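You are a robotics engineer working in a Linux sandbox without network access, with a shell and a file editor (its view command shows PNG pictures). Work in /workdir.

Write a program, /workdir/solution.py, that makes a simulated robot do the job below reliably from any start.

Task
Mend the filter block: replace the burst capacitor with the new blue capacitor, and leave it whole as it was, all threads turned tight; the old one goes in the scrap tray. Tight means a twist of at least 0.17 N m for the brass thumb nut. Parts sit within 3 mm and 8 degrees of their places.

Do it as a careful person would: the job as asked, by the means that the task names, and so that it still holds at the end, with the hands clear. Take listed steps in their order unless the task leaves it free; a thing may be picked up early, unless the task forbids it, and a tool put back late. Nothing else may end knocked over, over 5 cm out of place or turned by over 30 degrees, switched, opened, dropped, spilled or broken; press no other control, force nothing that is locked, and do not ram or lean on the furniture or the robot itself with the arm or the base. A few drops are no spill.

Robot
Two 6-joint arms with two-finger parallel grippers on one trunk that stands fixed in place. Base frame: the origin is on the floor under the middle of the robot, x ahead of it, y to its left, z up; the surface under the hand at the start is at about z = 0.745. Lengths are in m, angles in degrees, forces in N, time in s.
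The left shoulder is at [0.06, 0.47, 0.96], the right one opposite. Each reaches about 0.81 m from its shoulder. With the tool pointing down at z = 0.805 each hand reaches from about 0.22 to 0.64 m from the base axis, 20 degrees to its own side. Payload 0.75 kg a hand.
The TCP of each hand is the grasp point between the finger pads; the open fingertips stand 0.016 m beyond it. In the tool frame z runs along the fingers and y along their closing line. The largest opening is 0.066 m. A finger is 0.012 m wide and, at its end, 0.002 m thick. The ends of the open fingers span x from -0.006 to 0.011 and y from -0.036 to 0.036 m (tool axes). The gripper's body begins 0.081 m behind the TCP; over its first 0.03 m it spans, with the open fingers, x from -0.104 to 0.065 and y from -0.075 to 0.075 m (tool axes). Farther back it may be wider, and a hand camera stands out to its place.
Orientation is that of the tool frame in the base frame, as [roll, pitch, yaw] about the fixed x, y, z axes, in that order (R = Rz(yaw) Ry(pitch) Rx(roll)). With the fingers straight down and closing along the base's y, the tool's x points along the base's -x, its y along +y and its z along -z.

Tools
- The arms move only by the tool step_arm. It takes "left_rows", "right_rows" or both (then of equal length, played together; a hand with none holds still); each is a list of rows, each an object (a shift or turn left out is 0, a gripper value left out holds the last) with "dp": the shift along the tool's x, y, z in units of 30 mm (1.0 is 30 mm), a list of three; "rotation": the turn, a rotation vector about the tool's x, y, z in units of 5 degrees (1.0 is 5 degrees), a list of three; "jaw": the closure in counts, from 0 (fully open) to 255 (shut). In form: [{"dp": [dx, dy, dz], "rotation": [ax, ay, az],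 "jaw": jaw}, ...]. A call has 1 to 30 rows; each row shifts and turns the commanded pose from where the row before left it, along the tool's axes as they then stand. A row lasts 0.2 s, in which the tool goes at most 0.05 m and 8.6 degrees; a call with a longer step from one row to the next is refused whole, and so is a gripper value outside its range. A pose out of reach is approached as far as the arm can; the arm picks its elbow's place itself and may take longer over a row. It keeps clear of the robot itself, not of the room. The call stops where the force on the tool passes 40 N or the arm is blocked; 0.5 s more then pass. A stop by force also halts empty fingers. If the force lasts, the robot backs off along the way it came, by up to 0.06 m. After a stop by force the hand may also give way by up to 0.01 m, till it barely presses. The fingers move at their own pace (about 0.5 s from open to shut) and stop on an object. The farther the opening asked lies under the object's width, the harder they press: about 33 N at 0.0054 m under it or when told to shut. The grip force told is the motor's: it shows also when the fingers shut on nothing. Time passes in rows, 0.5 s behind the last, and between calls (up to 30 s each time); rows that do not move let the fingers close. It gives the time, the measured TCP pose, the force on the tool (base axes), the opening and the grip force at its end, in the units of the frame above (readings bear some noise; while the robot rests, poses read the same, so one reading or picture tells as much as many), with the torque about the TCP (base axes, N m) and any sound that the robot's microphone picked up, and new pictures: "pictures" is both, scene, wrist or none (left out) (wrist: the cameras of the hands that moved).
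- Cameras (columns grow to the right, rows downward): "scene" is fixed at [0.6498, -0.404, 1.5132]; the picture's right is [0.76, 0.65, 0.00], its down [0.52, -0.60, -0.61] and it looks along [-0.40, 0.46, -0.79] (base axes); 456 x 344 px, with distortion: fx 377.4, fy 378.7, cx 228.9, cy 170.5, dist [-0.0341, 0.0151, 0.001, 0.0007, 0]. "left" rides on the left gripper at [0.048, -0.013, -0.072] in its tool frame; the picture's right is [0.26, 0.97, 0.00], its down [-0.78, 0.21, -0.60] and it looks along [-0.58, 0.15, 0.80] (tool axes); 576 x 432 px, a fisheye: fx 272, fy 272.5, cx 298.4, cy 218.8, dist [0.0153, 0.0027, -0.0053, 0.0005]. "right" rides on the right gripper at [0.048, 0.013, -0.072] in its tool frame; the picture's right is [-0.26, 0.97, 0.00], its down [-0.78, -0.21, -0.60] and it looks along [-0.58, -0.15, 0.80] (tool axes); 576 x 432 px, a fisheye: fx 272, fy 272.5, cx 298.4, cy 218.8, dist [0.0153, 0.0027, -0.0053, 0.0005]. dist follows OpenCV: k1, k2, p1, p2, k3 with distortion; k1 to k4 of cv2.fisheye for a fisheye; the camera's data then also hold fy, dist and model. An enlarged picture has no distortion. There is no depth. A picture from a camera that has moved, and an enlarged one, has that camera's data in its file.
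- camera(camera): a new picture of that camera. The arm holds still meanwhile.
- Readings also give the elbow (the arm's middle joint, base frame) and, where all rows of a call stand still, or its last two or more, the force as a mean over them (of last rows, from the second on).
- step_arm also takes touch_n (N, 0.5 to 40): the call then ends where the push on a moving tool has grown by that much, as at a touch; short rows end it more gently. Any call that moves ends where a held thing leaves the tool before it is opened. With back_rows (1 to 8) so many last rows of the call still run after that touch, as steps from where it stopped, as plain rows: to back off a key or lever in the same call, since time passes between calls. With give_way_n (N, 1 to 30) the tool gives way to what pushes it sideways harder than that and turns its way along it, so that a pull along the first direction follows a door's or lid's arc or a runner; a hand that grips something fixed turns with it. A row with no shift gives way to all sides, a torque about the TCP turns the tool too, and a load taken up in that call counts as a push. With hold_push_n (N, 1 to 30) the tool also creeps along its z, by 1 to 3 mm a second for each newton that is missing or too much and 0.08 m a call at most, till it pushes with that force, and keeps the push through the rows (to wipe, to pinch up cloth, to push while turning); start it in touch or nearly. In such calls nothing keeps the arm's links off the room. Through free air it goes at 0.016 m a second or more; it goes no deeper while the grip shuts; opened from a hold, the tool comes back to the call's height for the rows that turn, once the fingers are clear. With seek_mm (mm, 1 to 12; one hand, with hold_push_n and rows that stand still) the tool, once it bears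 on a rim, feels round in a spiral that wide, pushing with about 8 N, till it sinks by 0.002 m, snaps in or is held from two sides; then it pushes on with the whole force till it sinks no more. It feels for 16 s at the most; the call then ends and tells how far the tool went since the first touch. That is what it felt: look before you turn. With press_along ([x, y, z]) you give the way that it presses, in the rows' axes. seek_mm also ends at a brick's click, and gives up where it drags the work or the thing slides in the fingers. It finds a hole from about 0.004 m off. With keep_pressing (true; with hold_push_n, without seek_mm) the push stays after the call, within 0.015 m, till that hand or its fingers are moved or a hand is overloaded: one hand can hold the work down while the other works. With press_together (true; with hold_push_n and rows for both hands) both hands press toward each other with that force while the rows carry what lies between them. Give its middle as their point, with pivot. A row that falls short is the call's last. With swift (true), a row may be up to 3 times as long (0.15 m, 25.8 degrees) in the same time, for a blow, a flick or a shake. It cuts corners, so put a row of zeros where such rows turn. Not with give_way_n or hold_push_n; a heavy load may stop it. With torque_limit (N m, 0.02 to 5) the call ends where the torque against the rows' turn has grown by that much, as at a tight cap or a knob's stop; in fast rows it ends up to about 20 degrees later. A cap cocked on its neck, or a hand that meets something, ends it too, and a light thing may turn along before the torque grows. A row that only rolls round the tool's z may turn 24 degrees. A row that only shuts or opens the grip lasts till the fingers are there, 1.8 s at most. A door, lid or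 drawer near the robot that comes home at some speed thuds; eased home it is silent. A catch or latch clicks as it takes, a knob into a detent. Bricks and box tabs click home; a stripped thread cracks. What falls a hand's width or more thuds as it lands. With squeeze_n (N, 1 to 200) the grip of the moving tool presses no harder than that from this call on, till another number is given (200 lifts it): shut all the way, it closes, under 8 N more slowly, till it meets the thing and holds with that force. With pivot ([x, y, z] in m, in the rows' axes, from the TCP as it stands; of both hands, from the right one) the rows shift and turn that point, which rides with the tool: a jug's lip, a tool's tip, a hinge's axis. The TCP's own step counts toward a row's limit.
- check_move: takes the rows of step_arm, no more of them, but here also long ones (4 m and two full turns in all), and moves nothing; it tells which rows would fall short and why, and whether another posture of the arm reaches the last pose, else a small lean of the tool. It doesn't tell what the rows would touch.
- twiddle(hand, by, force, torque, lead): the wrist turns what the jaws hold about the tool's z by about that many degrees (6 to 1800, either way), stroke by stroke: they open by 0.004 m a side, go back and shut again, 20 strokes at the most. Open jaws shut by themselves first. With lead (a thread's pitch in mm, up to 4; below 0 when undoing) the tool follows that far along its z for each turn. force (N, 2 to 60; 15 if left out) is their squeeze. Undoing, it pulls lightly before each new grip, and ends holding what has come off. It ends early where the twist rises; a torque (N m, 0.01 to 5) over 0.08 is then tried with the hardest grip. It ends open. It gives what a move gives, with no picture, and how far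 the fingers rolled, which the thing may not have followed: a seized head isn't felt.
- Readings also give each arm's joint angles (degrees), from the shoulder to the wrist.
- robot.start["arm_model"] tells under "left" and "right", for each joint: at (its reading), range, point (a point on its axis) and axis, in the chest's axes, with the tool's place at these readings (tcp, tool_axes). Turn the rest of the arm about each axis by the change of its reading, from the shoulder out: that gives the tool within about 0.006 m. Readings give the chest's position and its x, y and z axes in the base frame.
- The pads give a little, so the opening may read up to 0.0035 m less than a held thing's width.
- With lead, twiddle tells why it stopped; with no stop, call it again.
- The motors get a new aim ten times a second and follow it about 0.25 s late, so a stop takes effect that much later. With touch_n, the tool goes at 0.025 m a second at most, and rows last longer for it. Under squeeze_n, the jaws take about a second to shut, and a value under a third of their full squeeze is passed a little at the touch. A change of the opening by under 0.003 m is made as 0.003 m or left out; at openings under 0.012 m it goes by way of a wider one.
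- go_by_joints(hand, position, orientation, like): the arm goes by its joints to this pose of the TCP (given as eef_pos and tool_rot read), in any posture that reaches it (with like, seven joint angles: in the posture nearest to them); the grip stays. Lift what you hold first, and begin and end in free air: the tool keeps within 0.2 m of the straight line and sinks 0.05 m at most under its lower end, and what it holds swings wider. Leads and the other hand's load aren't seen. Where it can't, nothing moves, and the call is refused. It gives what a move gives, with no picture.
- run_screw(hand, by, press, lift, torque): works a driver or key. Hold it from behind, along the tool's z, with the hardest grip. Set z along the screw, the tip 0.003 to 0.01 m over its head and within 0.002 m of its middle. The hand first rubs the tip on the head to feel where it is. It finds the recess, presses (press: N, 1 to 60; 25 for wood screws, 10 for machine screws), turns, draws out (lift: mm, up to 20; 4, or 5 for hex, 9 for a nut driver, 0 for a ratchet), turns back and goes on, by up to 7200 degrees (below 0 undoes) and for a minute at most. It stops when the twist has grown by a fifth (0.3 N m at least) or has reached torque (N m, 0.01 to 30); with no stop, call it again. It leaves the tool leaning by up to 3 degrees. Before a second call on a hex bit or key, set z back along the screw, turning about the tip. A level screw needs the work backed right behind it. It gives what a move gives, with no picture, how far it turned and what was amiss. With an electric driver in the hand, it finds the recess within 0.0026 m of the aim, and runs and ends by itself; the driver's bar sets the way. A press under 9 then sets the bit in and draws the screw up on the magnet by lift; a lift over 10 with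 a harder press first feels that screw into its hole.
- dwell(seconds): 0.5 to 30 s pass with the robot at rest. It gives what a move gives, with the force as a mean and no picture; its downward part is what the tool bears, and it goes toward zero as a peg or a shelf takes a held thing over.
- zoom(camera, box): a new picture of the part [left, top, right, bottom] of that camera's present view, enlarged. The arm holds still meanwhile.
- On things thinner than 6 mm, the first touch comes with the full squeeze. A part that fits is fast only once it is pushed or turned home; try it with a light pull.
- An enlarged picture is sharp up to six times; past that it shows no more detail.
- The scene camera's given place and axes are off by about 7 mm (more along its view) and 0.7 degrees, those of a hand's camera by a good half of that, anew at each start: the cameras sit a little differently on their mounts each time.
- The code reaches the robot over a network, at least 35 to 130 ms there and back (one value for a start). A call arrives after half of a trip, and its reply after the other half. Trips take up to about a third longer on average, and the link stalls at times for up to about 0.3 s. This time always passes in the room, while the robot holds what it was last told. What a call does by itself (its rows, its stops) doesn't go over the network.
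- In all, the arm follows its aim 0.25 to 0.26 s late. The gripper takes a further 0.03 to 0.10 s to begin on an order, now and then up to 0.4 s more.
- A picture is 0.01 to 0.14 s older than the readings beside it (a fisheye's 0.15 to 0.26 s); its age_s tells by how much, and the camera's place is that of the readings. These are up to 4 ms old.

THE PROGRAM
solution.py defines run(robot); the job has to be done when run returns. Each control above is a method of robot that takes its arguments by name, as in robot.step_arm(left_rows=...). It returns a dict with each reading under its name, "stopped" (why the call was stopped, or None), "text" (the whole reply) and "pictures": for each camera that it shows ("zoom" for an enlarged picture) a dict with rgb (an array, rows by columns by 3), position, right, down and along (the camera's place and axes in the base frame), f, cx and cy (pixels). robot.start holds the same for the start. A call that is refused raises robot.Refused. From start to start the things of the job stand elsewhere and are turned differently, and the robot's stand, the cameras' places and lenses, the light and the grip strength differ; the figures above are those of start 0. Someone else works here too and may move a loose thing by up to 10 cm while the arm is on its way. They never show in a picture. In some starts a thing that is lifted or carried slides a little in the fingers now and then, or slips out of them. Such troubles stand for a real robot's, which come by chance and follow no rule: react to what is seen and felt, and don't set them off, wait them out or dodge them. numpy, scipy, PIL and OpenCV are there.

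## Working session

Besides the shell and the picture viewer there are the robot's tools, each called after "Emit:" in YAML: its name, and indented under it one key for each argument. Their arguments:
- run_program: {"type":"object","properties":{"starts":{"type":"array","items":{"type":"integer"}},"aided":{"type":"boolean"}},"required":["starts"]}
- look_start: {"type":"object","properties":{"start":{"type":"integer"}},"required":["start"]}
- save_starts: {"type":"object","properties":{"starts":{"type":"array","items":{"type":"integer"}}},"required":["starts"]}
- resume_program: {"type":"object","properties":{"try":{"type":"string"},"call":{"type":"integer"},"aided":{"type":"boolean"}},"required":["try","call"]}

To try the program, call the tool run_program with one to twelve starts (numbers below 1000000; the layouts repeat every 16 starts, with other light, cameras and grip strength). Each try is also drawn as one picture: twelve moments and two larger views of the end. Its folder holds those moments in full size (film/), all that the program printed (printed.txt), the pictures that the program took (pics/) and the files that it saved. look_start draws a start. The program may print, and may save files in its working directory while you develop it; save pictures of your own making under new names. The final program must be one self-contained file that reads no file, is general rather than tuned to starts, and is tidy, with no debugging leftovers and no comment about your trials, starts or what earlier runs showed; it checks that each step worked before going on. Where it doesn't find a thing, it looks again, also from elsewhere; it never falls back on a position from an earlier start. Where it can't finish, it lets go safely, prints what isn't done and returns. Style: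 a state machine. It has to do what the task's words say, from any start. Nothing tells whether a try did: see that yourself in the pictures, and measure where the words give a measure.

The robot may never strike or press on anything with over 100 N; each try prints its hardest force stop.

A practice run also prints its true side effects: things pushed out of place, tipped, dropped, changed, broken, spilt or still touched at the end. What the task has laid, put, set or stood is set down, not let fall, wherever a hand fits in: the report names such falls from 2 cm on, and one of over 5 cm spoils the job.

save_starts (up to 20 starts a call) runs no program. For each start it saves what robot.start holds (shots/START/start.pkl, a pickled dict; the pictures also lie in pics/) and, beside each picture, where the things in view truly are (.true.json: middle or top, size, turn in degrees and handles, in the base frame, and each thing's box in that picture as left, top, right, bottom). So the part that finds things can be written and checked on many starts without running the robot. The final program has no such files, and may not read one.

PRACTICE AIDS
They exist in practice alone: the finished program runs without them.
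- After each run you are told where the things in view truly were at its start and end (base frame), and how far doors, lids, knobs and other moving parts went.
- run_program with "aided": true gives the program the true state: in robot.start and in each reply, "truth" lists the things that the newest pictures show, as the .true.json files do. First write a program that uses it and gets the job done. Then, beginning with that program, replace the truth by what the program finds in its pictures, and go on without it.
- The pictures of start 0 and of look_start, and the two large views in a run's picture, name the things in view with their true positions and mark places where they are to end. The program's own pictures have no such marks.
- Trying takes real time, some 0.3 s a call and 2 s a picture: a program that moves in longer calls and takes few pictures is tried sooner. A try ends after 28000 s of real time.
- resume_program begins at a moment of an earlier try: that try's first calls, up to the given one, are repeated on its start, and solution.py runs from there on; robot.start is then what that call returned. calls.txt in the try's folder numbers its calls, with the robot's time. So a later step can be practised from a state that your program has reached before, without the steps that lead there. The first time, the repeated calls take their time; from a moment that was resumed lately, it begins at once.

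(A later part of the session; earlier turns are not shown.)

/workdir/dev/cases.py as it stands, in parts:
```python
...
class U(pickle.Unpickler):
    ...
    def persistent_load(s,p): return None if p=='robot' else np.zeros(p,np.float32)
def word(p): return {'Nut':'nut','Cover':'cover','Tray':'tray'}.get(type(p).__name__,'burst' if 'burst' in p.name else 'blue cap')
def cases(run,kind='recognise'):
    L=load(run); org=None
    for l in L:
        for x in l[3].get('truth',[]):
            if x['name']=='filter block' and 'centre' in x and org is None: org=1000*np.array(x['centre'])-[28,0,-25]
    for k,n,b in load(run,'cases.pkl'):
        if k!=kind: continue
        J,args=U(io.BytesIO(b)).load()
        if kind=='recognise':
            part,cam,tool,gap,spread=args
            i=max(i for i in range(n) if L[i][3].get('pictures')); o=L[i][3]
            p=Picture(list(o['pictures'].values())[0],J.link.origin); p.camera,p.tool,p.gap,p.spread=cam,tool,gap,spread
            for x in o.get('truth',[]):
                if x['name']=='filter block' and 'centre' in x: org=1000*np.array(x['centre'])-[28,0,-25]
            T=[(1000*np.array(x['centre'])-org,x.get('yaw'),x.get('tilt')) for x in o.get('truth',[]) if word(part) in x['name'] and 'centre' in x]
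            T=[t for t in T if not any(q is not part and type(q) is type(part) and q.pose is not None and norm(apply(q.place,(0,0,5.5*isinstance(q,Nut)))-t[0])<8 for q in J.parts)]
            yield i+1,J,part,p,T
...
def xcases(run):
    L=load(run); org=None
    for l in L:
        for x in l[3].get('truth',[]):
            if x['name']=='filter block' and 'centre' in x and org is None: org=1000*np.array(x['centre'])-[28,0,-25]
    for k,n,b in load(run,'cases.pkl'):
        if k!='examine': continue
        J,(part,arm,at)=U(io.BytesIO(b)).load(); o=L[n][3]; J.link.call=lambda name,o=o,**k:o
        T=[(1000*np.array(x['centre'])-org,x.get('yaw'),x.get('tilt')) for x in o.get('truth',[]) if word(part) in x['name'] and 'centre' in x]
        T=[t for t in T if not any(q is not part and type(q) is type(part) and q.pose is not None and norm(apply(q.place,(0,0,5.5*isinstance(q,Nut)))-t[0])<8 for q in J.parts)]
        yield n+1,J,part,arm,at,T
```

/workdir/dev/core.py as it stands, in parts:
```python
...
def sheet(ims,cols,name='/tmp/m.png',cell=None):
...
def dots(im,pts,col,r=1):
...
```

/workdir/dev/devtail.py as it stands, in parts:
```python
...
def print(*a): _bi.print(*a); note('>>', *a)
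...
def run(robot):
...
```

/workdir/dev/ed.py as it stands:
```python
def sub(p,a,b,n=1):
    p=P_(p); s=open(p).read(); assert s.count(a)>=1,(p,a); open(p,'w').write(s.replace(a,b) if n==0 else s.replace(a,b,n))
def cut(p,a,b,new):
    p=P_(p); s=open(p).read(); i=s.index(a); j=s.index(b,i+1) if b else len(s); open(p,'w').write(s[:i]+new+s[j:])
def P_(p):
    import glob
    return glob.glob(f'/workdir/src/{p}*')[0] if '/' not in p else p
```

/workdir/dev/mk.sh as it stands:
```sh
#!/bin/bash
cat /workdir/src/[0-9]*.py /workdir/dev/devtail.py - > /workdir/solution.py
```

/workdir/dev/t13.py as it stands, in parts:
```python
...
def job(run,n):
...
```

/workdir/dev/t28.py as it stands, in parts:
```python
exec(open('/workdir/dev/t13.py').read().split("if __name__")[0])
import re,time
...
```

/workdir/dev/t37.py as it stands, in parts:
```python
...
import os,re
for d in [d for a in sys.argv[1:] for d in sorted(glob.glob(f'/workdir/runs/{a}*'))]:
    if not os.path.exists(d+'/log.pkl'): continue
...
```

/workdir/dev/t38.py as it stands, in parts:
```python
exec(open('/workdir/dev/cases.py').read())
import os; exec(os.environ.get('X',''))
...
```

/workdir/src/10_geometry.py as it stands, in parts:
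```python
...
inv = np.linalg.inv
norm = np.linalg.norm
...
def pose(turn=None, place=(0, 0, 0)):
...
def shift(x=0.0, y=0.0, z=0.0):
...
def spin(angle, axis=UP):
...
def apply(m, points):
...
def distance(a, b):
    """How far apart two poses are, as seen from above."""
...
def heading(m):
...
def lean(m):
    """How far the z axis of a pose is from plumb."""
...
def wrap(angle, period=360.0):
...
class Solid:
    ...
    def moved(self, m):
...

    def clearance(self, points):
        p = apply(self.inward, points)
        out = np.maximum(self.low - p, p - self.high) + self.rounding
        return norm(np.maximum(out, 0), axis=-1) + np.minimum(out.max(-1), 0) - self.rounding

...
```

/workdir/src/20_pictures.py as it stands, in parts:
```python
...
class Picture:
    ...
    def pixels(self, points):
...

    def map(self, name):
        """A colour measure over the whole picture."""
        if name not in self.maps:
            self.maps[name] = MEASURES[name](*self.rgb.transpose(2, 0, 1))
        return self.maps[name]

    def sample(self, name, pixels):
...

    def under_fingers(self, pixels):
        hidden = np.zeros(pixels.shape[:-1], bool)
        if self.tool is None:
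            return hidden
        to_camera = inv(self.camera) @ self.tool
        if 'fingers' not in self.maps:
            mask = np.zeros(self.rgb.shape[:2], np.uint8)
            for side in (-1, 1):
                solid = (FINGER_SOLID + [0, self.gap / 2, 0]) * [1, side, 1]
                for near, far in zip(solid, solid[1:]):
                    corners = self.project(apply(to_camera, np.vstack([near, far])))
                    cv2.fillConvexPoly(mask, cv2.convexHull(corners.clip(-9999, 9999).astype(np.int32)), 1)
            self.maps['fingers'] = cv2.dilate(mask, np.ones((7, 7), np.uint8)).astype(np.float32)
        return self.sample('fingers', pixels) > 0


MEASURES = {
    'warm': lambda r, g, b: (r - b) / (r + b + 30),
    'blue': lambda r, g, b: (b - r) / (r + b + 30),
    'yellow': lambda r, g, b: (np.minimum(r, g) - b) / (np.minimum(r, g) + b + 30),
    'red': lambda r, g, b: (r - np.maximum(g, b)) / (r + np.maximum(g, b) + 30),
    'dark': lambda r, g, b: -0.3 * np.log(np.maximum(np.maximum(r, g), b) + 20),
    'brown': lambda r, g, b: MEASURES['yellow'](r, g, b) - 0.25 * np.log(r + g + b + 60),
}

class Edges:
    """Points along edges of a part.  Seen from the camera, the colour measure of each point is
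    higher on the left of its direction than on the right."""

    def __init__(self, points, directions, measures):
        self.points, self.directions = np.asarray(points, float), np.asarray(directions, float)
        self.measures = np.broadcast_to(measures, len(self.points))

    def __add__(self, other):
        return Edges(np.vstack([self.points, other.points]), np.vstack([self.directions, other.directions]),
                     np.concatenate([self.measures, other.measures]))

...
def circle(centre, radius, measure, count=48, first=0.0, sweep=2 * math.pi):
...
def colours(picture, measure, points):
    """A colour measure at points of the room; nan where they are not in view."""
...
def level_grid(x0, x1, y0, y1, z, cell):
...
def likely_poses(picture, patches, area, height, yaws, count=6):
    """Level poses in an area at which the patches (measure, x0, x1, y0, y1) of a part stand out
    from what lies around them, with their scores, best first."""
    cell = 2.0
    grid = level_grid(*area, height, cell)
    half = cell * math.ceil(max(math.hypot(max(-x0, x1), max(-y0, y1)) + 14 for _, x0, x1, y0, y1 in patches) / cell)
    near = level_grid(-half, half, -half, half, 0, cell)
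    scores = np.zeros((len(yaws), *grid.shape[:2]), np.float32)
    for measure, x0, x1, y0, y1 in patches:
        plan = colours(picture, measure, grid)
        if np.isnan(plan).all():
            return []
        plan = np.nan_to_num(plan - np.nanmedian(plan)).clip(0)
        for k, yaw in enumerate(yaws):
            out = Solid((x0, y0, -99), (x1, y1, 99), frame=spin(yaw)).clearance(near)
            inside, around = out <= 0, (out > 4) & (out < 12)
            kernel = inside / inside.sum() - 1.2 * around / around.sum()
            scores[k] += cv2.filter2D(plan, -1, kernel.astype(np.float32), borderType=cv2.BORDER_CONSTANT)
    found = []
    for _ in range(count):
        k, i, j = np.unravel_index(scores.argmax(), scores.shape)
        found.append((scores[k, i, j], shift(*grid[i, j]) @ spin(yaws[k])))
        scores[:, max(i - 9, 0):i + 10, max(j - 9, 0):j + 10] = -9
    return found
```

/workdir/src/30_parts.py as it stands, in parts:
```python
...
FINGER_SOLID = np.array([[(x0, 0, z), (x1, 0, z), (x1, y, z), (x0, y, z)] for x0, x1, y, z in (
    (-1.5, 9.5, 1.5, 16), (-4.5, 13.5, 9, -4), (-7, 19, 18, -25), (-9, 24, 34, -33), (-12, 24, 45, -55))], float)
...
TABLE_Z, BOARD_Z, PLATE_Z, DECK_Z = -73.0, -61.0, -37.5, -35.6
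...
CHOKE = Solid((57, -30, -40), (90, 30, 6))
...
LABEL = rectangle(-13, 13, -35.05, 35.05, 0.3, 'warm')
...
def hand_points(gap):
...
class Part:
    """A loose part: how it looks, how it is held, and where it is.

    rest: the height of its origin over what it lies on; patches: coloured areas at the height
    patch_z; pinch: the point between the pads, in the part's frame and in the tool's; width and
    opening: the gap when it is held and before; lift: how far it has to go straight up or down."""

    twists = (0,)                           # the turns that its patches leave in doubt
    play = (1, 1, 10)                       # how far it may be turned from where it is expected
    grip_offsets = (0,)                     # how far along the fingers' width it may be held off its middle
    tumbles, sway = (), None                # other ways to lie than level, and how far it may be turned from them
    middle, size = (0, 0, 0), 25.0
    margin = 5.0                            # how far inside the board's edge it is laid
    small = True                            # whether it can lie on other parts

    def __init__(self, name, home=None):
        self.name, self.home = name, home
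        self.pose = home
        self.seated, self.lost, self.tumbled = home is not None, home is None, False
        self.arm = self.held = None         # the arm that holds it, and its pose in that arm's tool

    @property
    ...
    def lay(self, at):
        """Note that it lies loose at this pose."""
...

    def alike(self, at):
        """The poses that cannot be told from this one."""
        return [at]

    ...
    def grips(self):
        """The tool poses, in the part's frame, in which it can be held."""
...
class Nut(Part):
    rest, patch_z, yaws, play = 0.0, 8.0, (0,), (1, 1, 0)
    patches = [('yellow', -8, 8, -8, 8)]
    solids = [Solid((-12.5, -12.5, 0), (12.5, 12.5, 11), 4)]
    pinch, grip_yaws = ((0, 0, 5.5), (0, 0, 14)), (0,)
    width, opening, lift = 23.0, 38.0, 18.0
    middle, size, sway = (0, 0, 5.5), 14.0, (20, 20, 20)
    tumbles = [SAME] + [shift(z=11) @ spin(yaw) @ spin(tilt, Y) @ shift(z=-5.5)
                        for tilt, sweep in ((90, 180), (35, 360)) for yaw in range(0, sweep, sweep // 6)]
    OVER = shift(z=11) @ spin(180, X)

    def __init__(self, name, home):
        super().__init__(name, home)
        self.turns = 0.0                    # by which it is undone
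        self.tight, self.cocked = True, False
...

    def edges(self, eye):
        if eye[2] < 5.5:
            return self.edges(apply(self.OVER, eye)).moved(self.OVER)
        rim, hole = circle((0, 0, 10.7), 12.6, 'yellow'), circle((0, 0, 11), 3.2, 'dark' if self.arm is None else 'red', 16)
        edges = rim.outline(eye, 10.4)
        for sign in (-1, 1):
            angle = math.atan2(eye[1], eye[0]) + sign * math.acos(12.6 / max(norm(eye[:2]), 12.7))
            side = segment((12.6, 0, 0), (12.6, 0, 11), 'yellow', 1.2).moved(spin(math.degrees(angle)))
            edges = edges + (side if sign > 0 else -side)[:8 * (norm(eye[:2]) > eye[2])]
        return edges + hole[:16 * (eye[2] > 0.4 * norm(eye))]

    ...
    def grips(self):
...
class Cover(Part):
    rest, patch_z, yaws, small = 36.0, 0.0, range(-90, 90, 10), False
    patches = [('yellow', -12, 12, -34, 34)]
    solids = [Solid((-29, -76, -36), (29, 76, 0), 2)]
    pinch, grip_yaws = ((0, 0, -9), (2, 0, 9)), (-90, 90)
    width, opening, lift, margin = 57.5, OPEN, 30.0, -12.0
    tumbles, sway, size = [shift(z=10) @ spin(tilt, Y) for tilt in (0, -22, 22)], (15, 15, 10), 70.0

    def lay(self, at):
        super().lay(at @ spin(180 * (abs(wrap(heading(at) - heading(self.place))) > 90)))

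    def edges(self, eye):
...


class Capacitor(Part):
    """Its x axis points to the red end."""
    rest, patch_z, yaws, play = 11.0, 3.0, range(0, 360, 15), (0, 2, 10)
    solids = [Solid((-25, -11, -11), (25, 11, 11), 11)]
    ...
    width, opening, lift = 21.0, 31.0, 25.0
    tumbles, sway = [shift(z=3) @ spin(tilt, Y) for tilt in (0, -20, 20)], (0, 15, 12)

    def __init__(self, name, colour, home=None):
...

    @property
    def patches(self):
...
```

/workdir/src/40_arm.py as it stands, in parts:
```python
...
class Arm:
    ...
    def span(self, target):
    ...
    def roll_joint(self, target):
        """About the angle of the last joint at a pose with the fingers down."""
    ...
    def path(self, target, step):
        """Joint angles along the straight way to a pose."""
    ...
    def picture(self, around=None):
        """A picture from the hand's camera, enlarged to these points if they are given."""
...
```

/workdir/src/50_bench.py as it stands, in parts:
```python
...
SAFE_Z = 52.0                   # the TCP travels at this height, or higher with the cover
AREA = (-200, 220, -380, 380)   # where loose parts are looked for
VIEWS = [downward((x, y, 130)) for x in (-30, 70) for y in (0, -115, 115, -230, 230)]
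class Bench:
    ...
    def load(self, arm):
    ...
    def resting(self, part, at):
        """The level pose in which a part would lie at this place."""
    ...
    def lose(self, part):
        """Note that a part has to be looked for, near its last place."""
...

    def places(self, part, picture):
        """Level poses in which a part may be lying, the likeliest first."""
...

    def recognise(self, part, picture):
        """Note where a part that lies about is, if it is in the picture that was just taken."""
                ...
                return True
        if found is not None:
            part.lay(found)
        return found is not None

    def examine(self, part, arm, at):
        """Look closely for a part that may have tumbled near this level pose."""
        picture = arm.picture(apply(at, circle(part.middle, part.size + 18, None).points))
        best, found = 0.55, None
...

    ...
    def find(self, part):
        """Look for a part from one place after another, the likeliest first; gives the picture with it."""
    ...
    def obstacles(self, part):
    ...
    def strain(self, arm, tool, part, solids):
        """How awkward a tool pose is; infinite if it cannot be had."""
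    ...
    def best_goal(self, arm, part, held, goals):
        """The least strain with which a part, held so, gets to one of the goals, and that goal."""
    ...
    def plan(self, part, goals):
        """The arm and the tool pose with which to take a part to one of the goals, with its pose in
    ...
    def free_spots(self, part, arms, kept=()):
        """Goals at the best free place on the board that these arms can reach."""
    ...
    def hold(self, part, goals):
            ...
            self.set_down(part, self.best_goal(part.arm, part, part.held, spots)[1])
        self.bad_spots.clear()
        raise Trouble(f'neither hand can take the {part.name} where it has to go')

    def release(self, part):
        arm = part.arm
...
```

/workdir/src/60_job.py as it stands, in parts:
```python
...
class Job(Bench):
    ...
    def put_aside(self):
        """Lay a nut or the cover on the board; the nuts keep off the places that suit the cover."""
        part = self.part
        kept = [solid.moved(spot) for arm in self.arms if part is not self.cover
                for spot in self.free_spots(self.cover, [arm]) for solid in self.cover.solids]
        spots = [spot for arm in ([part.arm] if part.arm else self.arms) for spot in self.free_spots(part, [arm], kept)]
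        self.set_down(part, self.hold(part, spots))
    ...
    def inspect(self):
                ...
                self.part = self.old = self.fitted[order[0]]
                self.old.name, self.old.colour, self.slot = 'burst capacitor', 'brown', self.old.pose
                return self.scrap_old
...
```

View /tmp/m.png

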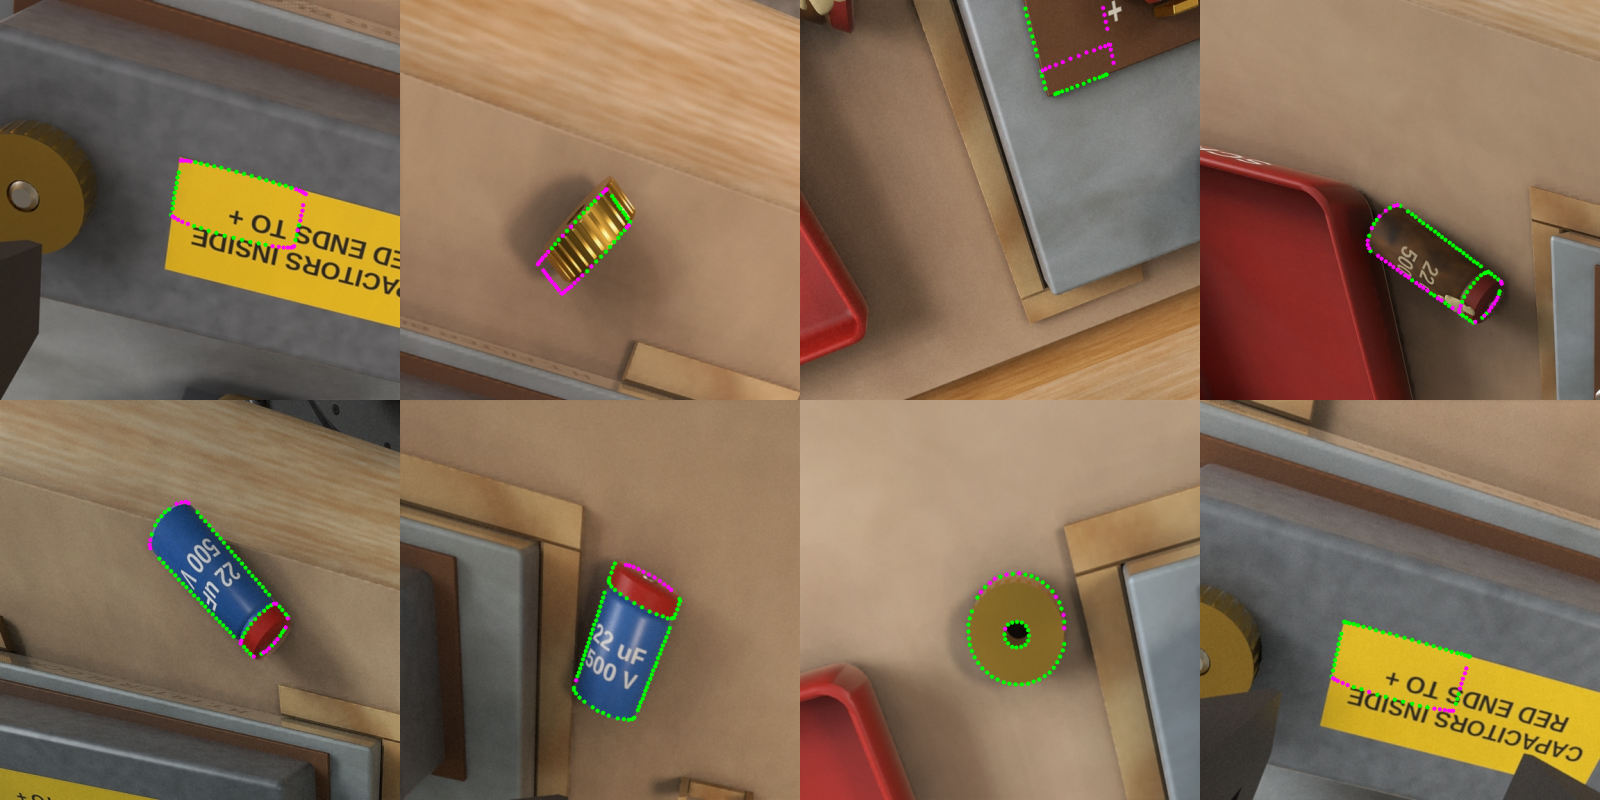

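```bash
cd /workdir; cat > /tmp/e.py <<'E'
exec(open('/workdir/dev/ed.py').read())
sub('20','''    def map(self, name):''','''    def reduce(self, factor):
        """Make the picture coarser, so that knurls and lettering do not count as edges."""
        self.rgb = cv2.resize(self.rgb, None, fx=1 / factor, fy=1 / factor, interpolation=cv2.INTER_AREA)
        self.focal, self.centre, self.maps = self.focal / factor, (self.centre + 0.5) / factor - 0.5, {}

    def map(self, name):''')
cut('20',"    def under_fingers(","\n\nMEASURES",'''    def paint(self, name, bodies, border):
        """Make a map of where these convex bodies, given by their corners, are in the picture."""
        mask = np.zeros(self.rgb.shape[:2], np.uint8)
        for corners in bodies:
            if (apply(inv(self.camera), corners)[:, 2] > 0).all():
                cv2.fillConvexPoly(mask, cv2.convexHull(self.pixels(corners).clip(-9999, 9999).astype(np.int32)), 1)
        self.maps[name] = cv2.dilate(mask, np.ones((border, border), np.uint8)).astype(np.float32)

    def under_fingers(self, pixels):
        if self.tool is None:
            return np.zeros(pixels.shape[:-1], bool)
        if 'fingers' not in self.maps:
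            fingers = [apply(self.tool, (FINGER_SOLID + [0, self.gap / 2, 0]) * [1, side, 1]) for side in (-1, 1)]
            self.paint('fingers', [np.vstack(pair) for finger in fingers for pair in zip(finger, finger[1:])], 7)
        return self.sample('fingers', pixels) > 0
''')
sub('20',"""        plan = np.nan_to_num(plan - np.nanmedian(plan)).clip(0)
""","""        plan = np.nan_to_num(plan - np.nanmedian(plan)).clip(0)
        if 'known' in picture.maps:
            plan[colours(picture, 'known', grid) > 0] = 0
""")
sub('10','''    def clearance(self''','''    def corners(self):
        return apply(self.frame, list(itertools.product(*zip(self.low, self.high))))

    def clearance(self''')
sub('30','''    def alike(self, at):
        """The poses that''','''    def showy(self):
        """The corners of that of it which could be taken for another part."""
        return apply(self.place, np.vstack([solid.corners() for solid in self.solids]))

    def alike(self, at):
        """The poses that''')
sub('30','''    def edges(self, eye):
        return LABEL +''','''    def showy(self):
        return apply(self.place, LABEL.points * 1.05)

    def edges(self, eye):
        return LABEL +''')
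sub('30',"    middle, size = (0, 0, 0), 25.0\n","    middle, size = (0, 0, 0), 25.0\n    tint = -9.0                             # the least colour measure of its first patch\n")
sub('30',"middle, size, sway = (0, 0, 5.5), 14.0, (20, 20, 20)","middle, size, sway, tint = (0, 0, 5.5), 14.0, (20, 20, 20), 0.3")
sub('50',"AREA = (-200, 220, -380, 380)","AREA = (-200, 170, -380, 380)")
cut('50',"    def places(","    def recognise(",'''    def mark_known(self, part, picture):
        others = [other.showy() for other in self.parts if other is not part and not other.lost]
        picture.paint('known', [CHOKE.corners(), *others], 1)

    def places(self, part, picture):
        """Level poses in which a part may be lying, the likeliest first."""
        if part.pose is not None:
            yield self.resting(part, part.pose)
        self.mark_known(part, picture)
        spots = [(score - (0 if part.pose is None else distance(at, part.pose) / 1000), at @ shift(z=-part.patch_z))
                 for surface in (BOARD_Z, PLATE_Z, TABLE_Z, 0.0, -20.0)
                 for score, at in likely_poses(picture, part.patches, AREA, surface + part.rest + part.patch_z, part.yaws)
                 if score > 0.1]
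        for _, at in sorted(spots, key=lambda spot: -spot[0]):
            if abs(self.resting(part, at)[2, 3] - at[2, 3]) < 7:
                yield from (at @ spin(twist) for twist in part.twists)

''')
cut('50',"        picture = arm.picture(apply(at, circle","        if found is not None:\n            part.lay(found)\n            part.tumbled",'''        picture = arm.picture(apply(at, circle(part.middle, part.size + 22, None).points))
        picture.reduce(max(1, round(picture.focal[0] / norm(picture.camera[:3, 3] - at[:3, 3]) / 2.6)))
        self.mark_known(part, picture)
        best, found = 0.6, None
        for tumble in [inv(at) @ part.pose, *part.tumbles] if part.tumbled else part.tumbles:
            model = self.model(part, at @ tumble)
            fit = search(picture, lambda eye: model(apply(inv(tumble), eye)).moved(tumble), at, (10, 10, 10, *part.sway), 18,
                         pivot=apply(tumble, part.middle))
            core = apply(fit.pose @ tumble, circle(part.middle, 6, None).points)
            if (fit.share > best and np.median(colours(picture, part.patches[0][0], core)) > part.tint
                    and (part not in self.nuts or np.median(colours(picture, 'known', core)) == 0)):
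                best, found = fit.share, fit.pose @ tumble
            if best > 0.8:
                break
''')
E
python3 /tmp/e.py; cat > dev/t39.py <<'E'
# all examine cases: true/false positives
exec(open('/workdir/dev/cases.py').read())
import os; exec(os.environ.get('X',''))
from multiprocessing import Pool
last=[]; _s=search
def search(*a,**k):
    f=_s(*a,**k); last.append((f,a[0])); return f
def one(run):
    out=[]; ims=[]; seen=set()
    for n,J,part,arm,at,T in xcases(run):
        key=(part.name,tuple((at[:3,3]/8).round()),tuple((arm.pose[:3,3]/20).round()))
        if key in seen: continue
        seen.add(key); near=bool(T) and distance(at,shift(*T[0][0]))<30
        if not near and len(seen)>int(os.environ.get('N',25)): continue
        last.clear(); ok=J.examine(part,arm,at); f,p=max(last,key=lambda f:f[0].share); bad=False
        if ok:
            f=min(last,key=lambda f:norm(apply(f[0].pose,(0,0,0))-part.pose[:3,3])-f[0].share*99)[0]
            e=apply(part.pose,(0,0,-18) if part.name=='cover' else part.middle)-(T[0][0] if T else 0); bad=norm(e)>6
            out.append(f'#{n}{part.name[0]} {f.share:.2f} e{norm(e[:2]):.0f},{e[2]:.0f} t{lean(part.pose):.0f}'+(' BAD' if bad else ''))
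        elif near: out.append(f'#{n}{part.name[0]} MISS {f.share:.2f}'); bad=True
        if bad:
            im=cv2.resize(p.rgb.astype(np.uint8),(300,300),interpolation=cv2.INTER_CUBIC); k=300/p.rgb.shape[0]
            if hasattr(f,'edges'):
                uv=p.pixels(apply(f.pose,f.edges.points))*k; dots(im,uv[f.good],(0,255,0)); dots(im,uv[~f.good],(255,0,255))
            cv2.putText(im,f'{run[-2:]} {n}',(2,14),0,.5,(255,255,255)); ims.append(im)
    return run+': '+' | '.join(out),ims[:4]
R=Pool(2).map(one,[os.path.basename(d) for a in sys.argv[1:] for d in sorted(glob.glob(f'/workdir/runs/{a}*'))],1)
for r in R: print(r[0])
I=sum((r[1] for r in R),[])
if I: sheet(I,6)
E
time python3 dev/t39.py 040 2>&1 | grep -v Warn
```

```text
040_start66: #159b MISS 0.43 | #167b MISS 0.49 | #320l 0.97 e3,2 t43 | #350l 0.86 e2,0 t1
040_start67: #158b MISS 0.25 | #165b MISS 0.34 | #180b MISS 0.36 | #220b MISS 0.36 | #285b MISS 0.32 | #290b MISS 0.30 | #396b MISS 0.26 | #447b MISS 0.34
040_start68: 
040_start71: #5n 0.65 e1,-0 t1 | #58l 0.76 e1,3 t4 | #202n 0.82 e3,0 t1 | #206n 0.82 e2,-0 t1 | #209n 0.79 e2,-1 t0
040_start72: #5n MISS 0.55 | #135c 0.89 e1,-0 t1 | #138c 0.93 e1,-0 t0 | #141c 0.91 e0,0 t1
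040_start74: #128c 0.97 e1,2 t10 | #132c 0.97 e0,1 t9 | #135c 0.93 e0,0 t10
040_start76: #203b MISS 0.45 | #210b MISS 0.38 | #214b MISS 0.42
040_start77: #345r 0.97 e1,1 t28
040_start78: #132r 0.92 e2,-1 t1 | #223n MISS 0.28 | #262n MISS 0.20 | #300n MISS 0.21 | #338n MISS 0.27 | #377n MISS 0.27
040_start79: #129r 0.85 e2,-0 t0
040_start80: 
040_start81: #5n 0.84 e2,-0 t1 | #65l 0.65 e1,2 t83 | #71l 0.85 e1,2 t89
real	1m45.312s
user	3m1.461s
sys	0m1.646s
```

View /tmp/m.png

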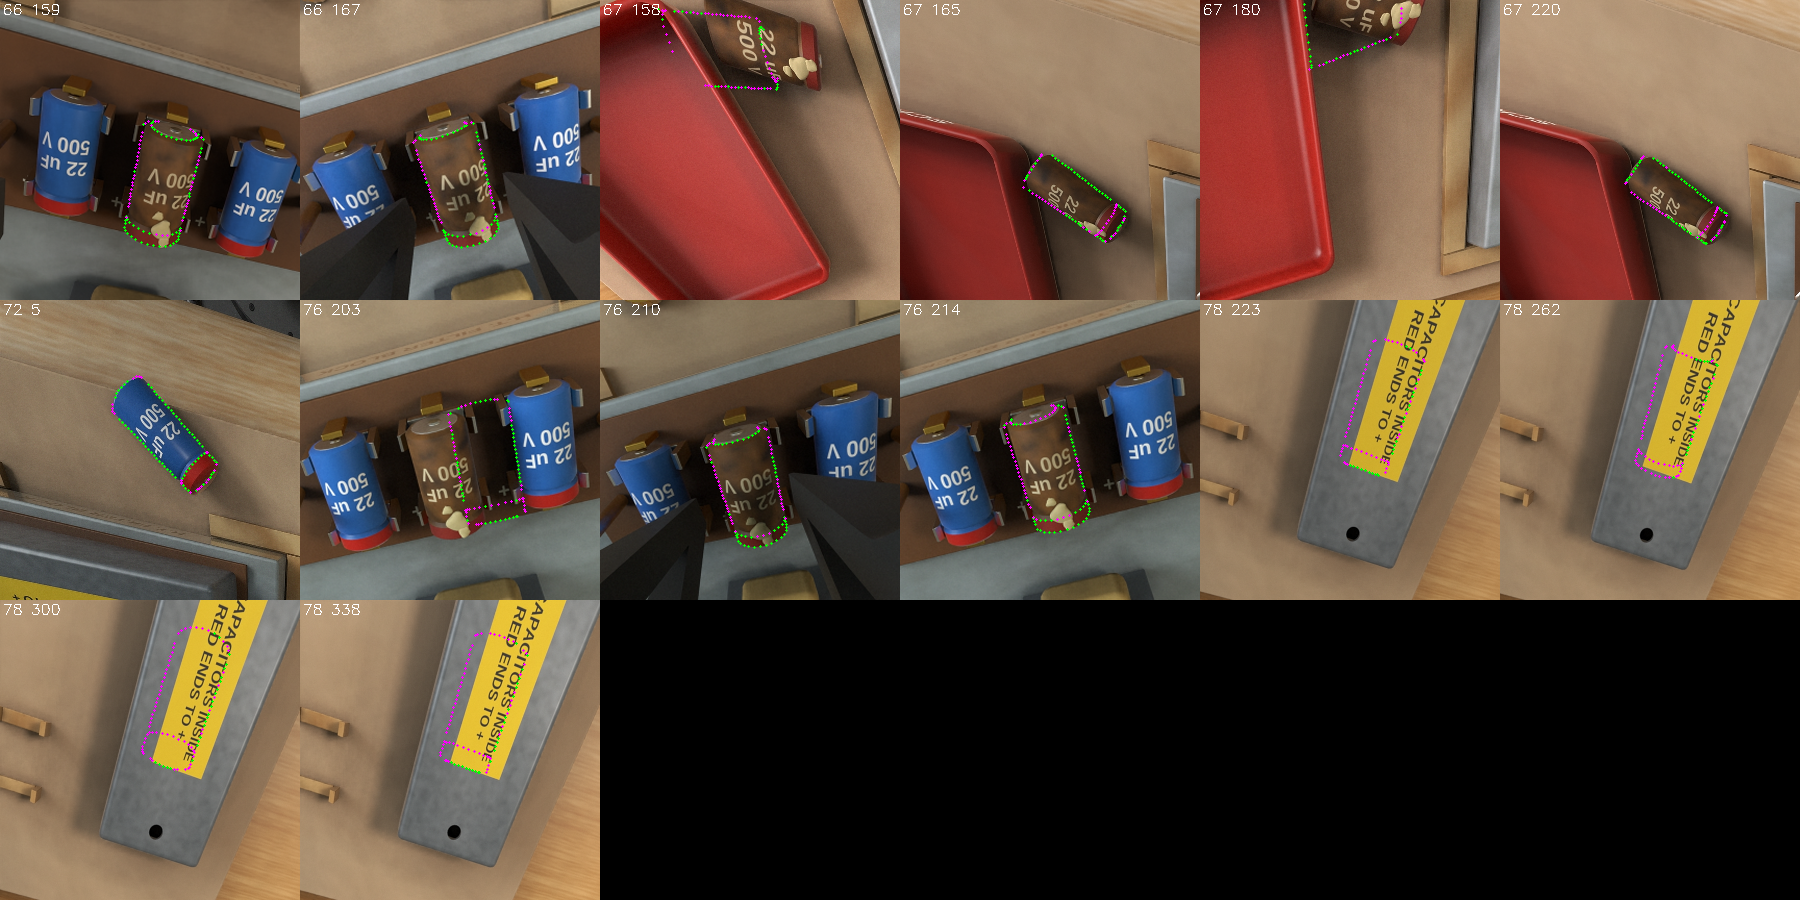

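```bash
cd /workdir; for w in 0.0 0.07 0.14; do echo w=$w; N=0 X="MEASURES['brown']=lambda r,g,b: MEASURES['yellow'](r,g,b)-$w*np.log(r+g+b+60)" python3 dev/t39.py 040_start66 040_start67 040_start76 040_start74 2>&1 | grep -v Warn | tr '|' '\n' | grep "[0-9]b" | sed 's/040_start//' | tr '\n' '|'; echo; done
python3 - <<'E'
exec(open('/workdir/dev/cases.py').read())
ims=[]
def z(run,n): 
    L=load(run); return list(L[n-1][3]['pictures'].values())[0]['rgb']
for run,n,c in (('040_start72',5,(380,350)),('040_start71',5,(340,270)),('040_start67',165,(400,400)),('040_start81',5,(288,288))):
    im=z(run,n); x,y=c; ims.append(cv2.resize(im[y-110:y+110,x-110:x+110],(440,440),interpolation=cv2.INTER_CUBIC))
sheet(ims,4)
E
```

```text
w=0.0
66: #159b 0.78 e3,-3 t2 | #167b 0.75 e2,-2 t2 |67: #158b MISS 0.34 | #165b MISS 0.53 | #180b MISS 0.19 | #220b MISS 0.51 | #285b MISS 0.19 | #290b MISS 0.21 | #396b MISS 0.17 | #447b MISS 0.20|76: #203b MISS 0.56 | #210b 0.64 e3,-3 t2 | #214b MISS 0.59|
w=0.07
66: #159b 0.74 e3,-3 t3 | #167b 0.67 e3,-2 t2 |67: #158b MISS 0.40 | #165b MISS 0.51 | #180b MISS 0.25 | #220b MISS 0.36 | #285b MISS 0.21 | #290b MISS 0.22 | #396b MISS 0.32 | #447b MISS 0.15|76: #203b MISS 0.55 | #210b MISS 0.50 | #214b MISS 0.59|
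w=0.14
66: #159b MISS 0.60 | #167b MISS 0.59 |67: #158b MISS 0.19 | #165b MISS 0.50 | #180b MISS 0.32 | #220b MISS 0.51 | #285b MISS 0.25 | #290b MISS 0.17 | #396b MISS 0.32 | #447b MISS 0.25|76: #203b MISS 0.45 | #210b MISS 0.41 | #214b MISS 0.48|
```

View /tmp/m.png

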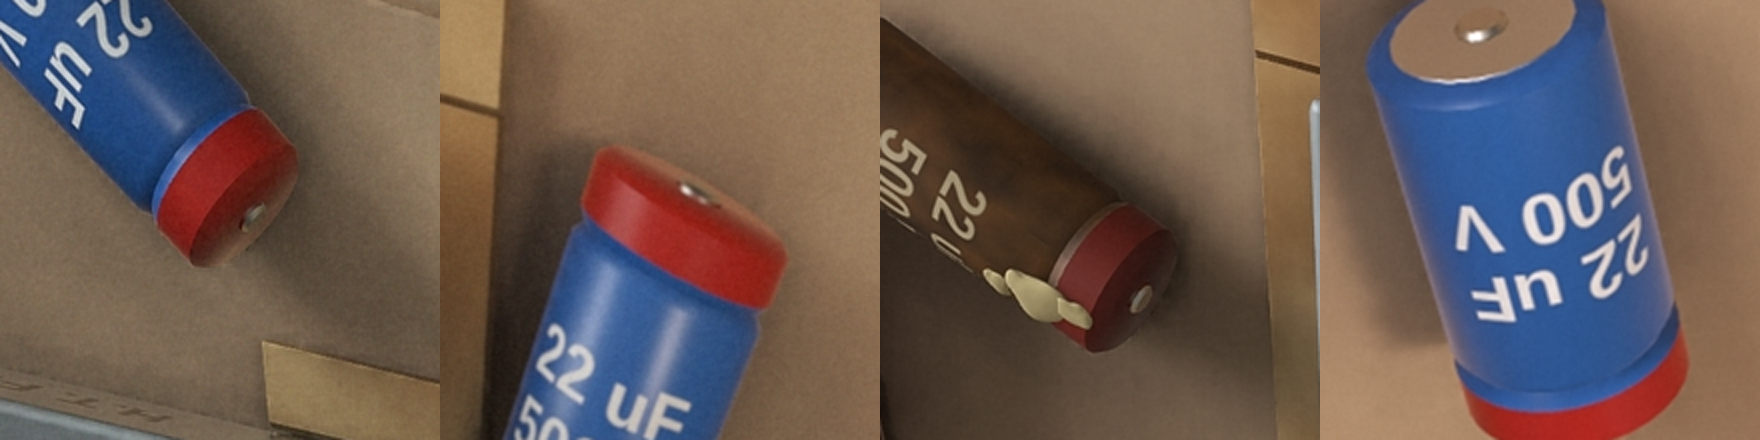

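```bash
cd /workdir; cat > dev/t40.py <<'E'
exec(open('/workdir/dev/cases.py').read())
from multiprocessing import Pool
last=[]; _s=search
def search(*a,**k):
    f=_s(*a,**k); last.append((f,a[0])); return f
def setw(w): MEASURES['brown']=lambda r,g,b: MEASURES['yellow'](r,g,b)-w*np.log(r+g+b+60)
def one(run):
    F=[]; setw(0); seen=set()
    for n,J,part,arm,at,T in (xcases(run) if '040' in run else []):
        if 'burst' not in part.name or not T or distance(at,shift(*T[0][0]))<40: continue
        key=(tuple((at[:3,3]/8).round()),tuple((arm.pose[:3,3]/20).round()))
        if key in seen or len(seen)>30: continue
        seen.add(key); last.clear(); J.examine(part,arm,at); F.append(round(max(f[0].share for f in last),2))
    out=f'{run} false {sorted(F)[::-1][:8]}'; seen=set()
    for n,J,part,p,T in cases(run):
        if 'burst' not in part.name or not T or not part.lost or norm(T[0][0][:2]-p.tool[:2,3])>140: continue
        key=tuple((p.camera[:3,3]/25).round())
        if key in seen or np.isnan(colours(p,'red',T[0][0]+np.array([[8,8,0],[-8,8,0],[8,-8,0],[-8,-8,0.]]))).any(): continue
        seen.add(key); out+=f'\n   #{n}'
        for w in (0,.1,.25):
            setw(w); p.maps={}; P=list(J.places(part,p))[1:]; tu=p.pixels(T[0][0])
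            r=[(k,round(wrap(heading(at)-T[0][1]-90))) for k,at in enumerate(P) if norm(p.pixels(at[:3,3])-tu)<16]
            out+=f'  {str(r[:2]):22}/{len(P)}'
    return out
for r in Pool(2).map(one,['040_start67','040_start74','040_start66','040_start76','039_start67'],1): print(r)
E
python3 dev/t40.py 2>&1 | grep -v Warn
```

```text
040_start67 false [0.51, 0.49, 0.46, 0.41, 0.37, 0.36, 0.3, 0.3]
   #151  [(1, 12)]             /7  [(0, -3)]             /6  [(0, -3)]             /4
   #173  [(0, 12)]             /8  [(0, 12)]             /7  [(0, 12)]             /7
040_start74 false [0.3, 0.16, 0.13, 0.12, 0.12, 0.11, 0.09, 0.08]
   #184  []                    /4  []                    /4  []                    /3
   #190  []                    /5  []                    /6  []                    /4
040_start66 false []
   #158  [(0, -30)]            /6  [(0, -30)]            /6  []                    /5
   #171  [(0, -30)]            /6  [(0, -30)]            /7  [(1, -30)]            /5
040_start76 false []
   #202  [(0, 0)]              /8  []                    /5  []                    /5
   #213  [(0, -30)]            /8  [(0, -60), (1, 0)]    /6  []                    /4
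039_start67 false []
   #159  [(0, 176)]            /6  [(0, 176)]            /5  [(0, 176)]            /1
   #177  [(0, 176)]            /8  [(0, 176)]            /7  [(0, 176)]            /5
   #186  [(0, 176)]            /7  [(0, 176)]            /6  [(0, 176)]            /6
   #206  [(0, 176)]            /6  [(0, 176)]            /5  [(0, 176)]            /5
```

```bash
cd /workdir; cat > /tmp/e.py <<'E'
exec(open('/workdir/dev/ed.py').read())
cut('20',"    'brown': lambda","}\n\n\nclass Edges","")
sub('60',"'burst capacitor', 'brown',","'burst capacitor', 'yellow',")
sub('30',"    tint = -9.0                             # the least colour measure of its first patch\n","")
sub('30',"middle, size, sway, tint = (0, 0, 5.5), 14.0, (20, 20, 20), 0.3","middle, size, sway = (0, 0, 5.5), 14.0, (20, 20, 20)")
sub('30',"    patches = [('yellow', -8, 8, -8, 8)]","    patches, tints = [('yellow', -8, 8, -8, 8)], [0.32]")
sub('30',"    patches = [('yellow', -12, 12, -34, 34)]","    patches, tints = [('yellow', -12, 12, -34, 34)], [0.32]")
sub('30',"    tumbles, sway = [shift(z=3) @ spin(tilt, Y) for tilt in (0, -20, 20)], (0, 15, 12)","""    tumbles = [shift(z=3) @ spin(yaw) @ spin(tilt, Y) for tilt in (0, -20, 20) for yaw in (0, -25, 25, 180)]
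    sway, tints = (0, 15, 12), [0.12, 0.25]""")
sub('30',"patches: coloured areas at the height\n    patch_z;","patches: coloured areas at the height\n    patch_z, and tints: their least colour measures;")
sub('30','''    def showy(self):
        """The corners of that''','''    def looks_right(self, picture, at):
        """Whether the picture has its colours at this pose."""
        seen = [colours(picture, measure, apply(at, level_grid(*box, self.patch_z, 2))) for measure, *box in self.patches]
        return all((values > tint).sum() > 0.3 * np.isfinite(values).sum() for values, tint in zip(seen, self.tints))

    def showy(self):
        """The corners of that''')
sub('50',"""        others = [other.showy() for other in self.parts if other is not part and not other.lost]
""",'''        """Mark the known things in a picture that have a colour of this part."""
        others = [other.showy() for other in self.parts if other is not part and not other.lost
                  and {patch[0] for patch in other.patches} & {patch[0] for patch in part.patches}]
''')
cut('50',"            core = apply(fit.pose @ tumble","            if best > 0.8:",'''            seen = fit.pose @ tumble
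            mistaken = part in self.nuts and colours(picture, 'known', apply(seen, [part.middle]))[0] > 0
            if fit.share > best and part.looks_right(picture, seen) and not mistaken:
                best, found = fit.share, seen
''')
sub('50',"best, found = 0.6, None\n        for tumble","best, found = 0.48, None\n        for tumble")
sub('/workdir/dev/cases.py',"def word(p)","""def fix(J):
    for q in J.parts:
        if getattr(q,'colour',0)=='brown': q.colour='yellow'
        q.__dict__.setdefault('tumbled',False)
def word(p)""")
sub('/workdir/dev/cases.py',"        J,args=U(io.BytesIO(b)).load()\n","        J,args=U(io.BytesIO(b)).load(); fix(J)\n")
sub('/workdir/dev/cases.py',".load(); o=L[n][3];",".load(); fix(J); o=L[n][3];")
E
python3 /tmp/e.py; N=40 python3 dev/t39.py 040 2>&1 | grep -v Warn; head -20 dev/t13.py; grep -E "^==" runs/040_start81/trace.txt runs/040_start74/trace.txt| tr '\n' ' ' | sed 's/runs.040_start//g; s/.trace.txt//g'; grep "recognise burst.*True" runs/040_start74/trace.txt
```

```text
040_start66: #159b 0.78 e3,-3 t2 | #167b MISS 0.75 | #320l 0.97 e3,2 t43 | #350l 0.86 e2,0 t1
040_start67: #158b 0.64 e3,-2 t3 | #165b 0.53 e3,-3 t4 | #180b MISS 0.38 | #192b 0.49 e214,26 t5 BAD | #220b 0.52 e2,-1 t0 | #285b MISS 0.30 | #290b MISS 0.35 | #396b MISS 0.40 | #447b MISS 0.36
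040_start68: 
040_start71: #5n 0.65 e1,-0 t1 | #58l 0.76 e1,3 t4 | #202n 0.82 e3,0 t1 | #206n 0.82 e2,-0 t1 | #209n 0.79 e2,-1 t0
040_start72: #5n 0.55 e2,-3 t5 | #135c 0.89 e1,-0 t1 | #138c 0.93 e1,-0 t0 | #141c 0.91 e0,0 t1
040_start74: #128c 0.97 e1,2 t10 | #132c 0.97 e0,1 t9 | #135c 0.93 e0,0 t10
040_start76: #203b 0.56 e2,0 t3 | #210b MISS 0.64 | #214b 0.59 e3,-1 t2
040_start77: #345r 0.97 e1,1 t28
040_start78: #132r 0.92 e2,-1 t1 | #223n MISS 0.28 | #262n MISS 0.22 | #300n MISS 0.21 | #338n MISS 0.27 | #377n MISS 0.27
040_start79: #129r 0.85 e2,-0 t0
040_start80: 
040_start81: #5n MISS 0.89 | #65l 0.65 e1,2 t83 | #71l 0.85 e1,2 t89
exec(open('/workdir/dev/core.py').read())
import types
def job(run,n):
    m=types.ModuleType('solution'); m.__dict__.update(globals())
    class U(pickle.Unpickler):
        def find_class(s,mod,name):
            return globals()[name] if name in globals() and isinstance(globals()[name],type) and not mod.startswith(('numpy','scipy')) else super().find_class(mod,name)
    return U(open(f'/workdir/runs/{run}/snap_{n}.pkl','rb')).load()
if __name__=='__main__':
  for run in sys.argv[1:]:
    d=f'/workdir/runs/{run}'
    LOG=pickle.load(open(d+'/log.pkl','rb')); J=job(run,0)
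    for a in J.arms:
        a.error[:]=0
        cmd=None; q=np.array(J.link.start[f'{a.name}_joint angles'])[a.used]; rows=[]
        cmd=a.forward(q)[0]; qc=q.copy(); e0=np.zeros(6); valid=True
        for i,(n,_,k,o) in enumerate(LOG):
            R=k.get(a.name+'_rows')
            if not R: continue
            for r in R:
81:== get_ready at call 0 81:== undo_nut at call 9 81:== put_aside at call 52 81:== recover at call 58 81:== put_aside at call 71 81:== recover at call 71 81:== put_aside at call 72 81:== recover at call 72 81:== put_aside at call 73 81:== recover at call 73 81:== put_aside at call 74 81:== recover at call 74 81:== put_aside at call 75 81:== give_up at call 75 81:== finish at call 76 74:== get_ready at call 0 74:== undo_nut at call 8 74:== put_aside at call 48 74:== undo_nut at call 56 74:== put_aside at call 100 74:== put_aside at call 109 74:== recover at call 124 74:== put_aside at call 125 74:== inspect at call 148 74:== scrap_old at call 151 74:== recover at call 169 74:== check_tray at call 170 74:== recover at call 202 74:== scrap_old at call 203 74:== recover at call 203 74:== scrap_old at call 204 74:== recover at call 204 74:== scrap_old at call 205 74:== recover at call 205 74:== scrap_old at call 206 74:== recover at call 206 74:== scrap_old at call 207 74:== give_up at call 207 74:== finish at call 208     recognise burst capacitor True no fit [  0.05 -25.2  -12.32] yaw -1 lean 0.2 <burst c [2, -50, -3] 91.0 120>
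```

```bash
cd /workdir; cat > /tmp/e.py <<'E'
exec(open('/workdir/dev/ed.py').read())
sub('30',"rest, patch_z, yaws, play = 11.0, 3.0,","rest, patch_z, yaws, play = 11.0, 7.0,")
sub('30',"> 0.3 * np.isfinite","> 0.2 * np.isfinite")
sub('50',"best, found = 0.48, None\n        for tumble","best, found = 0.5, None\n        for tumble")
sub('50',"""        self.bad_spots.clear()
""","""        self.bad_spots.clear()
        if part.arm is None and not part.seated:
            self.lose(part)
""")
E
python3 /tmp/e.py; cat > dev/t41.py <<'E'
exec(open('/workdir/dev/t13.py').read().split("if __name__")[0])
J=job('040_start81',72); part=J.nuts[0]; print(part.pose, part.tumbled)
S=J.obstacles(part); G=part.grips()
for arm in J.arms:
    spots=J.free_spots(part,[arm]); print(arm.name,len(spots),spots[0][:3,3] if spots else '')
    for k in range(len(G)-4,len(G)):
        o=sorted([(J.strain(arm,at@G[k],part,S),lean(at@G[k])) for at in part.alike(part.pose)])[0]
        print(k,o,J.best_goal(arm,part,inv(G[k]),spots)[0])
arm=J.arms[0]; spots=J.free_spots(part,[arm])
for g in spots[12:]:
    t=g@G[-1]
    if t[2,2]<-.7: print(round(lean(t)),t[:3,3].round(),round(arm.span(t)),round(arm.roll_joint(t)),J.strain(arm,t,part,S),apply(t,hand_points(38))[:,2].min())
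E
python3 dev/t41.py
```

```text
[[  0.01  -0.87   0.49 -79.16]
 [  0.02   0.49   0.87  24.53]
 [ -1.    -0.     0.02 -47.38]
 [  0.     0.     0.     1.  ]] True
left 36 [-77.  20. -61.]
7 (np.float64(208.61435145949923), 30.021196861589196) 8.930352874098276
8 (np.float64(308.7498452467516), 34.845713369530685) 3.9348934574685384
9 (np.float64(389.32647139533464), 34.84571336953065) 4.167591580427958
10 (np.float64(203.96731179109503), 30.021196861589157) 9.352273094295482
right 36 [ -77. -150.  -61.]
7 (inf, 1.1844291060009897) 8.84649989882667
8 (inf, 18.81557089399877) 3.833641318310603
9 (inf, 18.81557089399877) 4.515820409170628
10 (inf, 1.1844291060009897) 9.596760911643106
35 [-69.  20. -42.] 564 37 859.6317206724027 -55.49600622931366
35 [-70.  24. -42.] 519 63 6117.970570675983 -55.49600622931366
35 [-73.  27. -42.] 459 91 7028.164493807212 -55.49600622931366
35 [-77.  28. -42.] 397 124 2076.7964925254405 -55.49600622931366
35 [-81.  27. -42.] 352 162 inf -55.49600622931366
35 [-84.  24. -42.] 346 -158 10.32770526870777 -55.49600622931366
35 [-85.  20. -42.] 381 -120 9.952992133564114 -55.49600622931366
35 [-84.  16. -42.] 441 -88 9.631671966264971 -55.49600622931366
35 [-81.  13. -42.] 503 -60 9.352273094295482 -55.49600622931365
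35 [-77.  12. -42.] 553 -35 2075.907200203221 -55.49600622931366
35 [-73.  13. -42.] 583 -11 7028.038358109894 -55.49600622931366
35 [-70.  16. -42.] 587 13 6119.104354431223 -55.49600622931366
```

```bash
cd /workdir; cat > /tmp/e.py <<'E'
exec(open('/workdir/dev/ed.py').read())
sub('60',"""        part = self.part
        kept =""","""        part = self.part
        if part is self.cover and part.seated:
            self.find(self.new)     # it may have been moved to where the cover is to go
        kept =""")
E
python3 /tmp/e.py; N=40 python3 dev/t39.py 040_start66 040_start67 040_start76 040_start81 040_start7[12] 2>&1 | grep -v Warn; dev/mk.sh </dev/null
```

```text
040_start66: #159b 0.78 e3,-3 t2 | #167b 0.75 e2,-2 t2 | #320l 0.97 e3,2 t43 | #350l 0.86 e2,0 t1
040_start67: #158b 0.64 e3,-2 t3 | #165b 0.53 e3,-3 t4 | #180b MISS 0.38 | #220b 0.52 e2,-1 t0 | #285b MISS 0.30 | #290b MISS 0.35 | #396b MISS 0.40 | #447b MISS 0.36
040_start76: #203b 0.56 e2,0 t3 | #210b 0.64 e3,-3 t2 | #214b 0.59 e3,-1 t2
040_start81: #5n 0.84 e2,-0 t1 | #65l 0.65 e1,2 t83 | #71l 0.85 e1,2 t89
040_start71: #5n 0.65 e1,-0 t1 | #58l 0.76 e1,3 t4 | #202n 0.82 e3,0 t1 | #206n 0.82 e2,-0 t1 | #209n 0.79 e2,-1 t0
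040_start72: #5n 0.55 e2,-3 t5 | #135c 0.89 e1,-0 t1 | #138c 0.93 e1,-0 t0 | #141c 0.91 e0,0 t1
```

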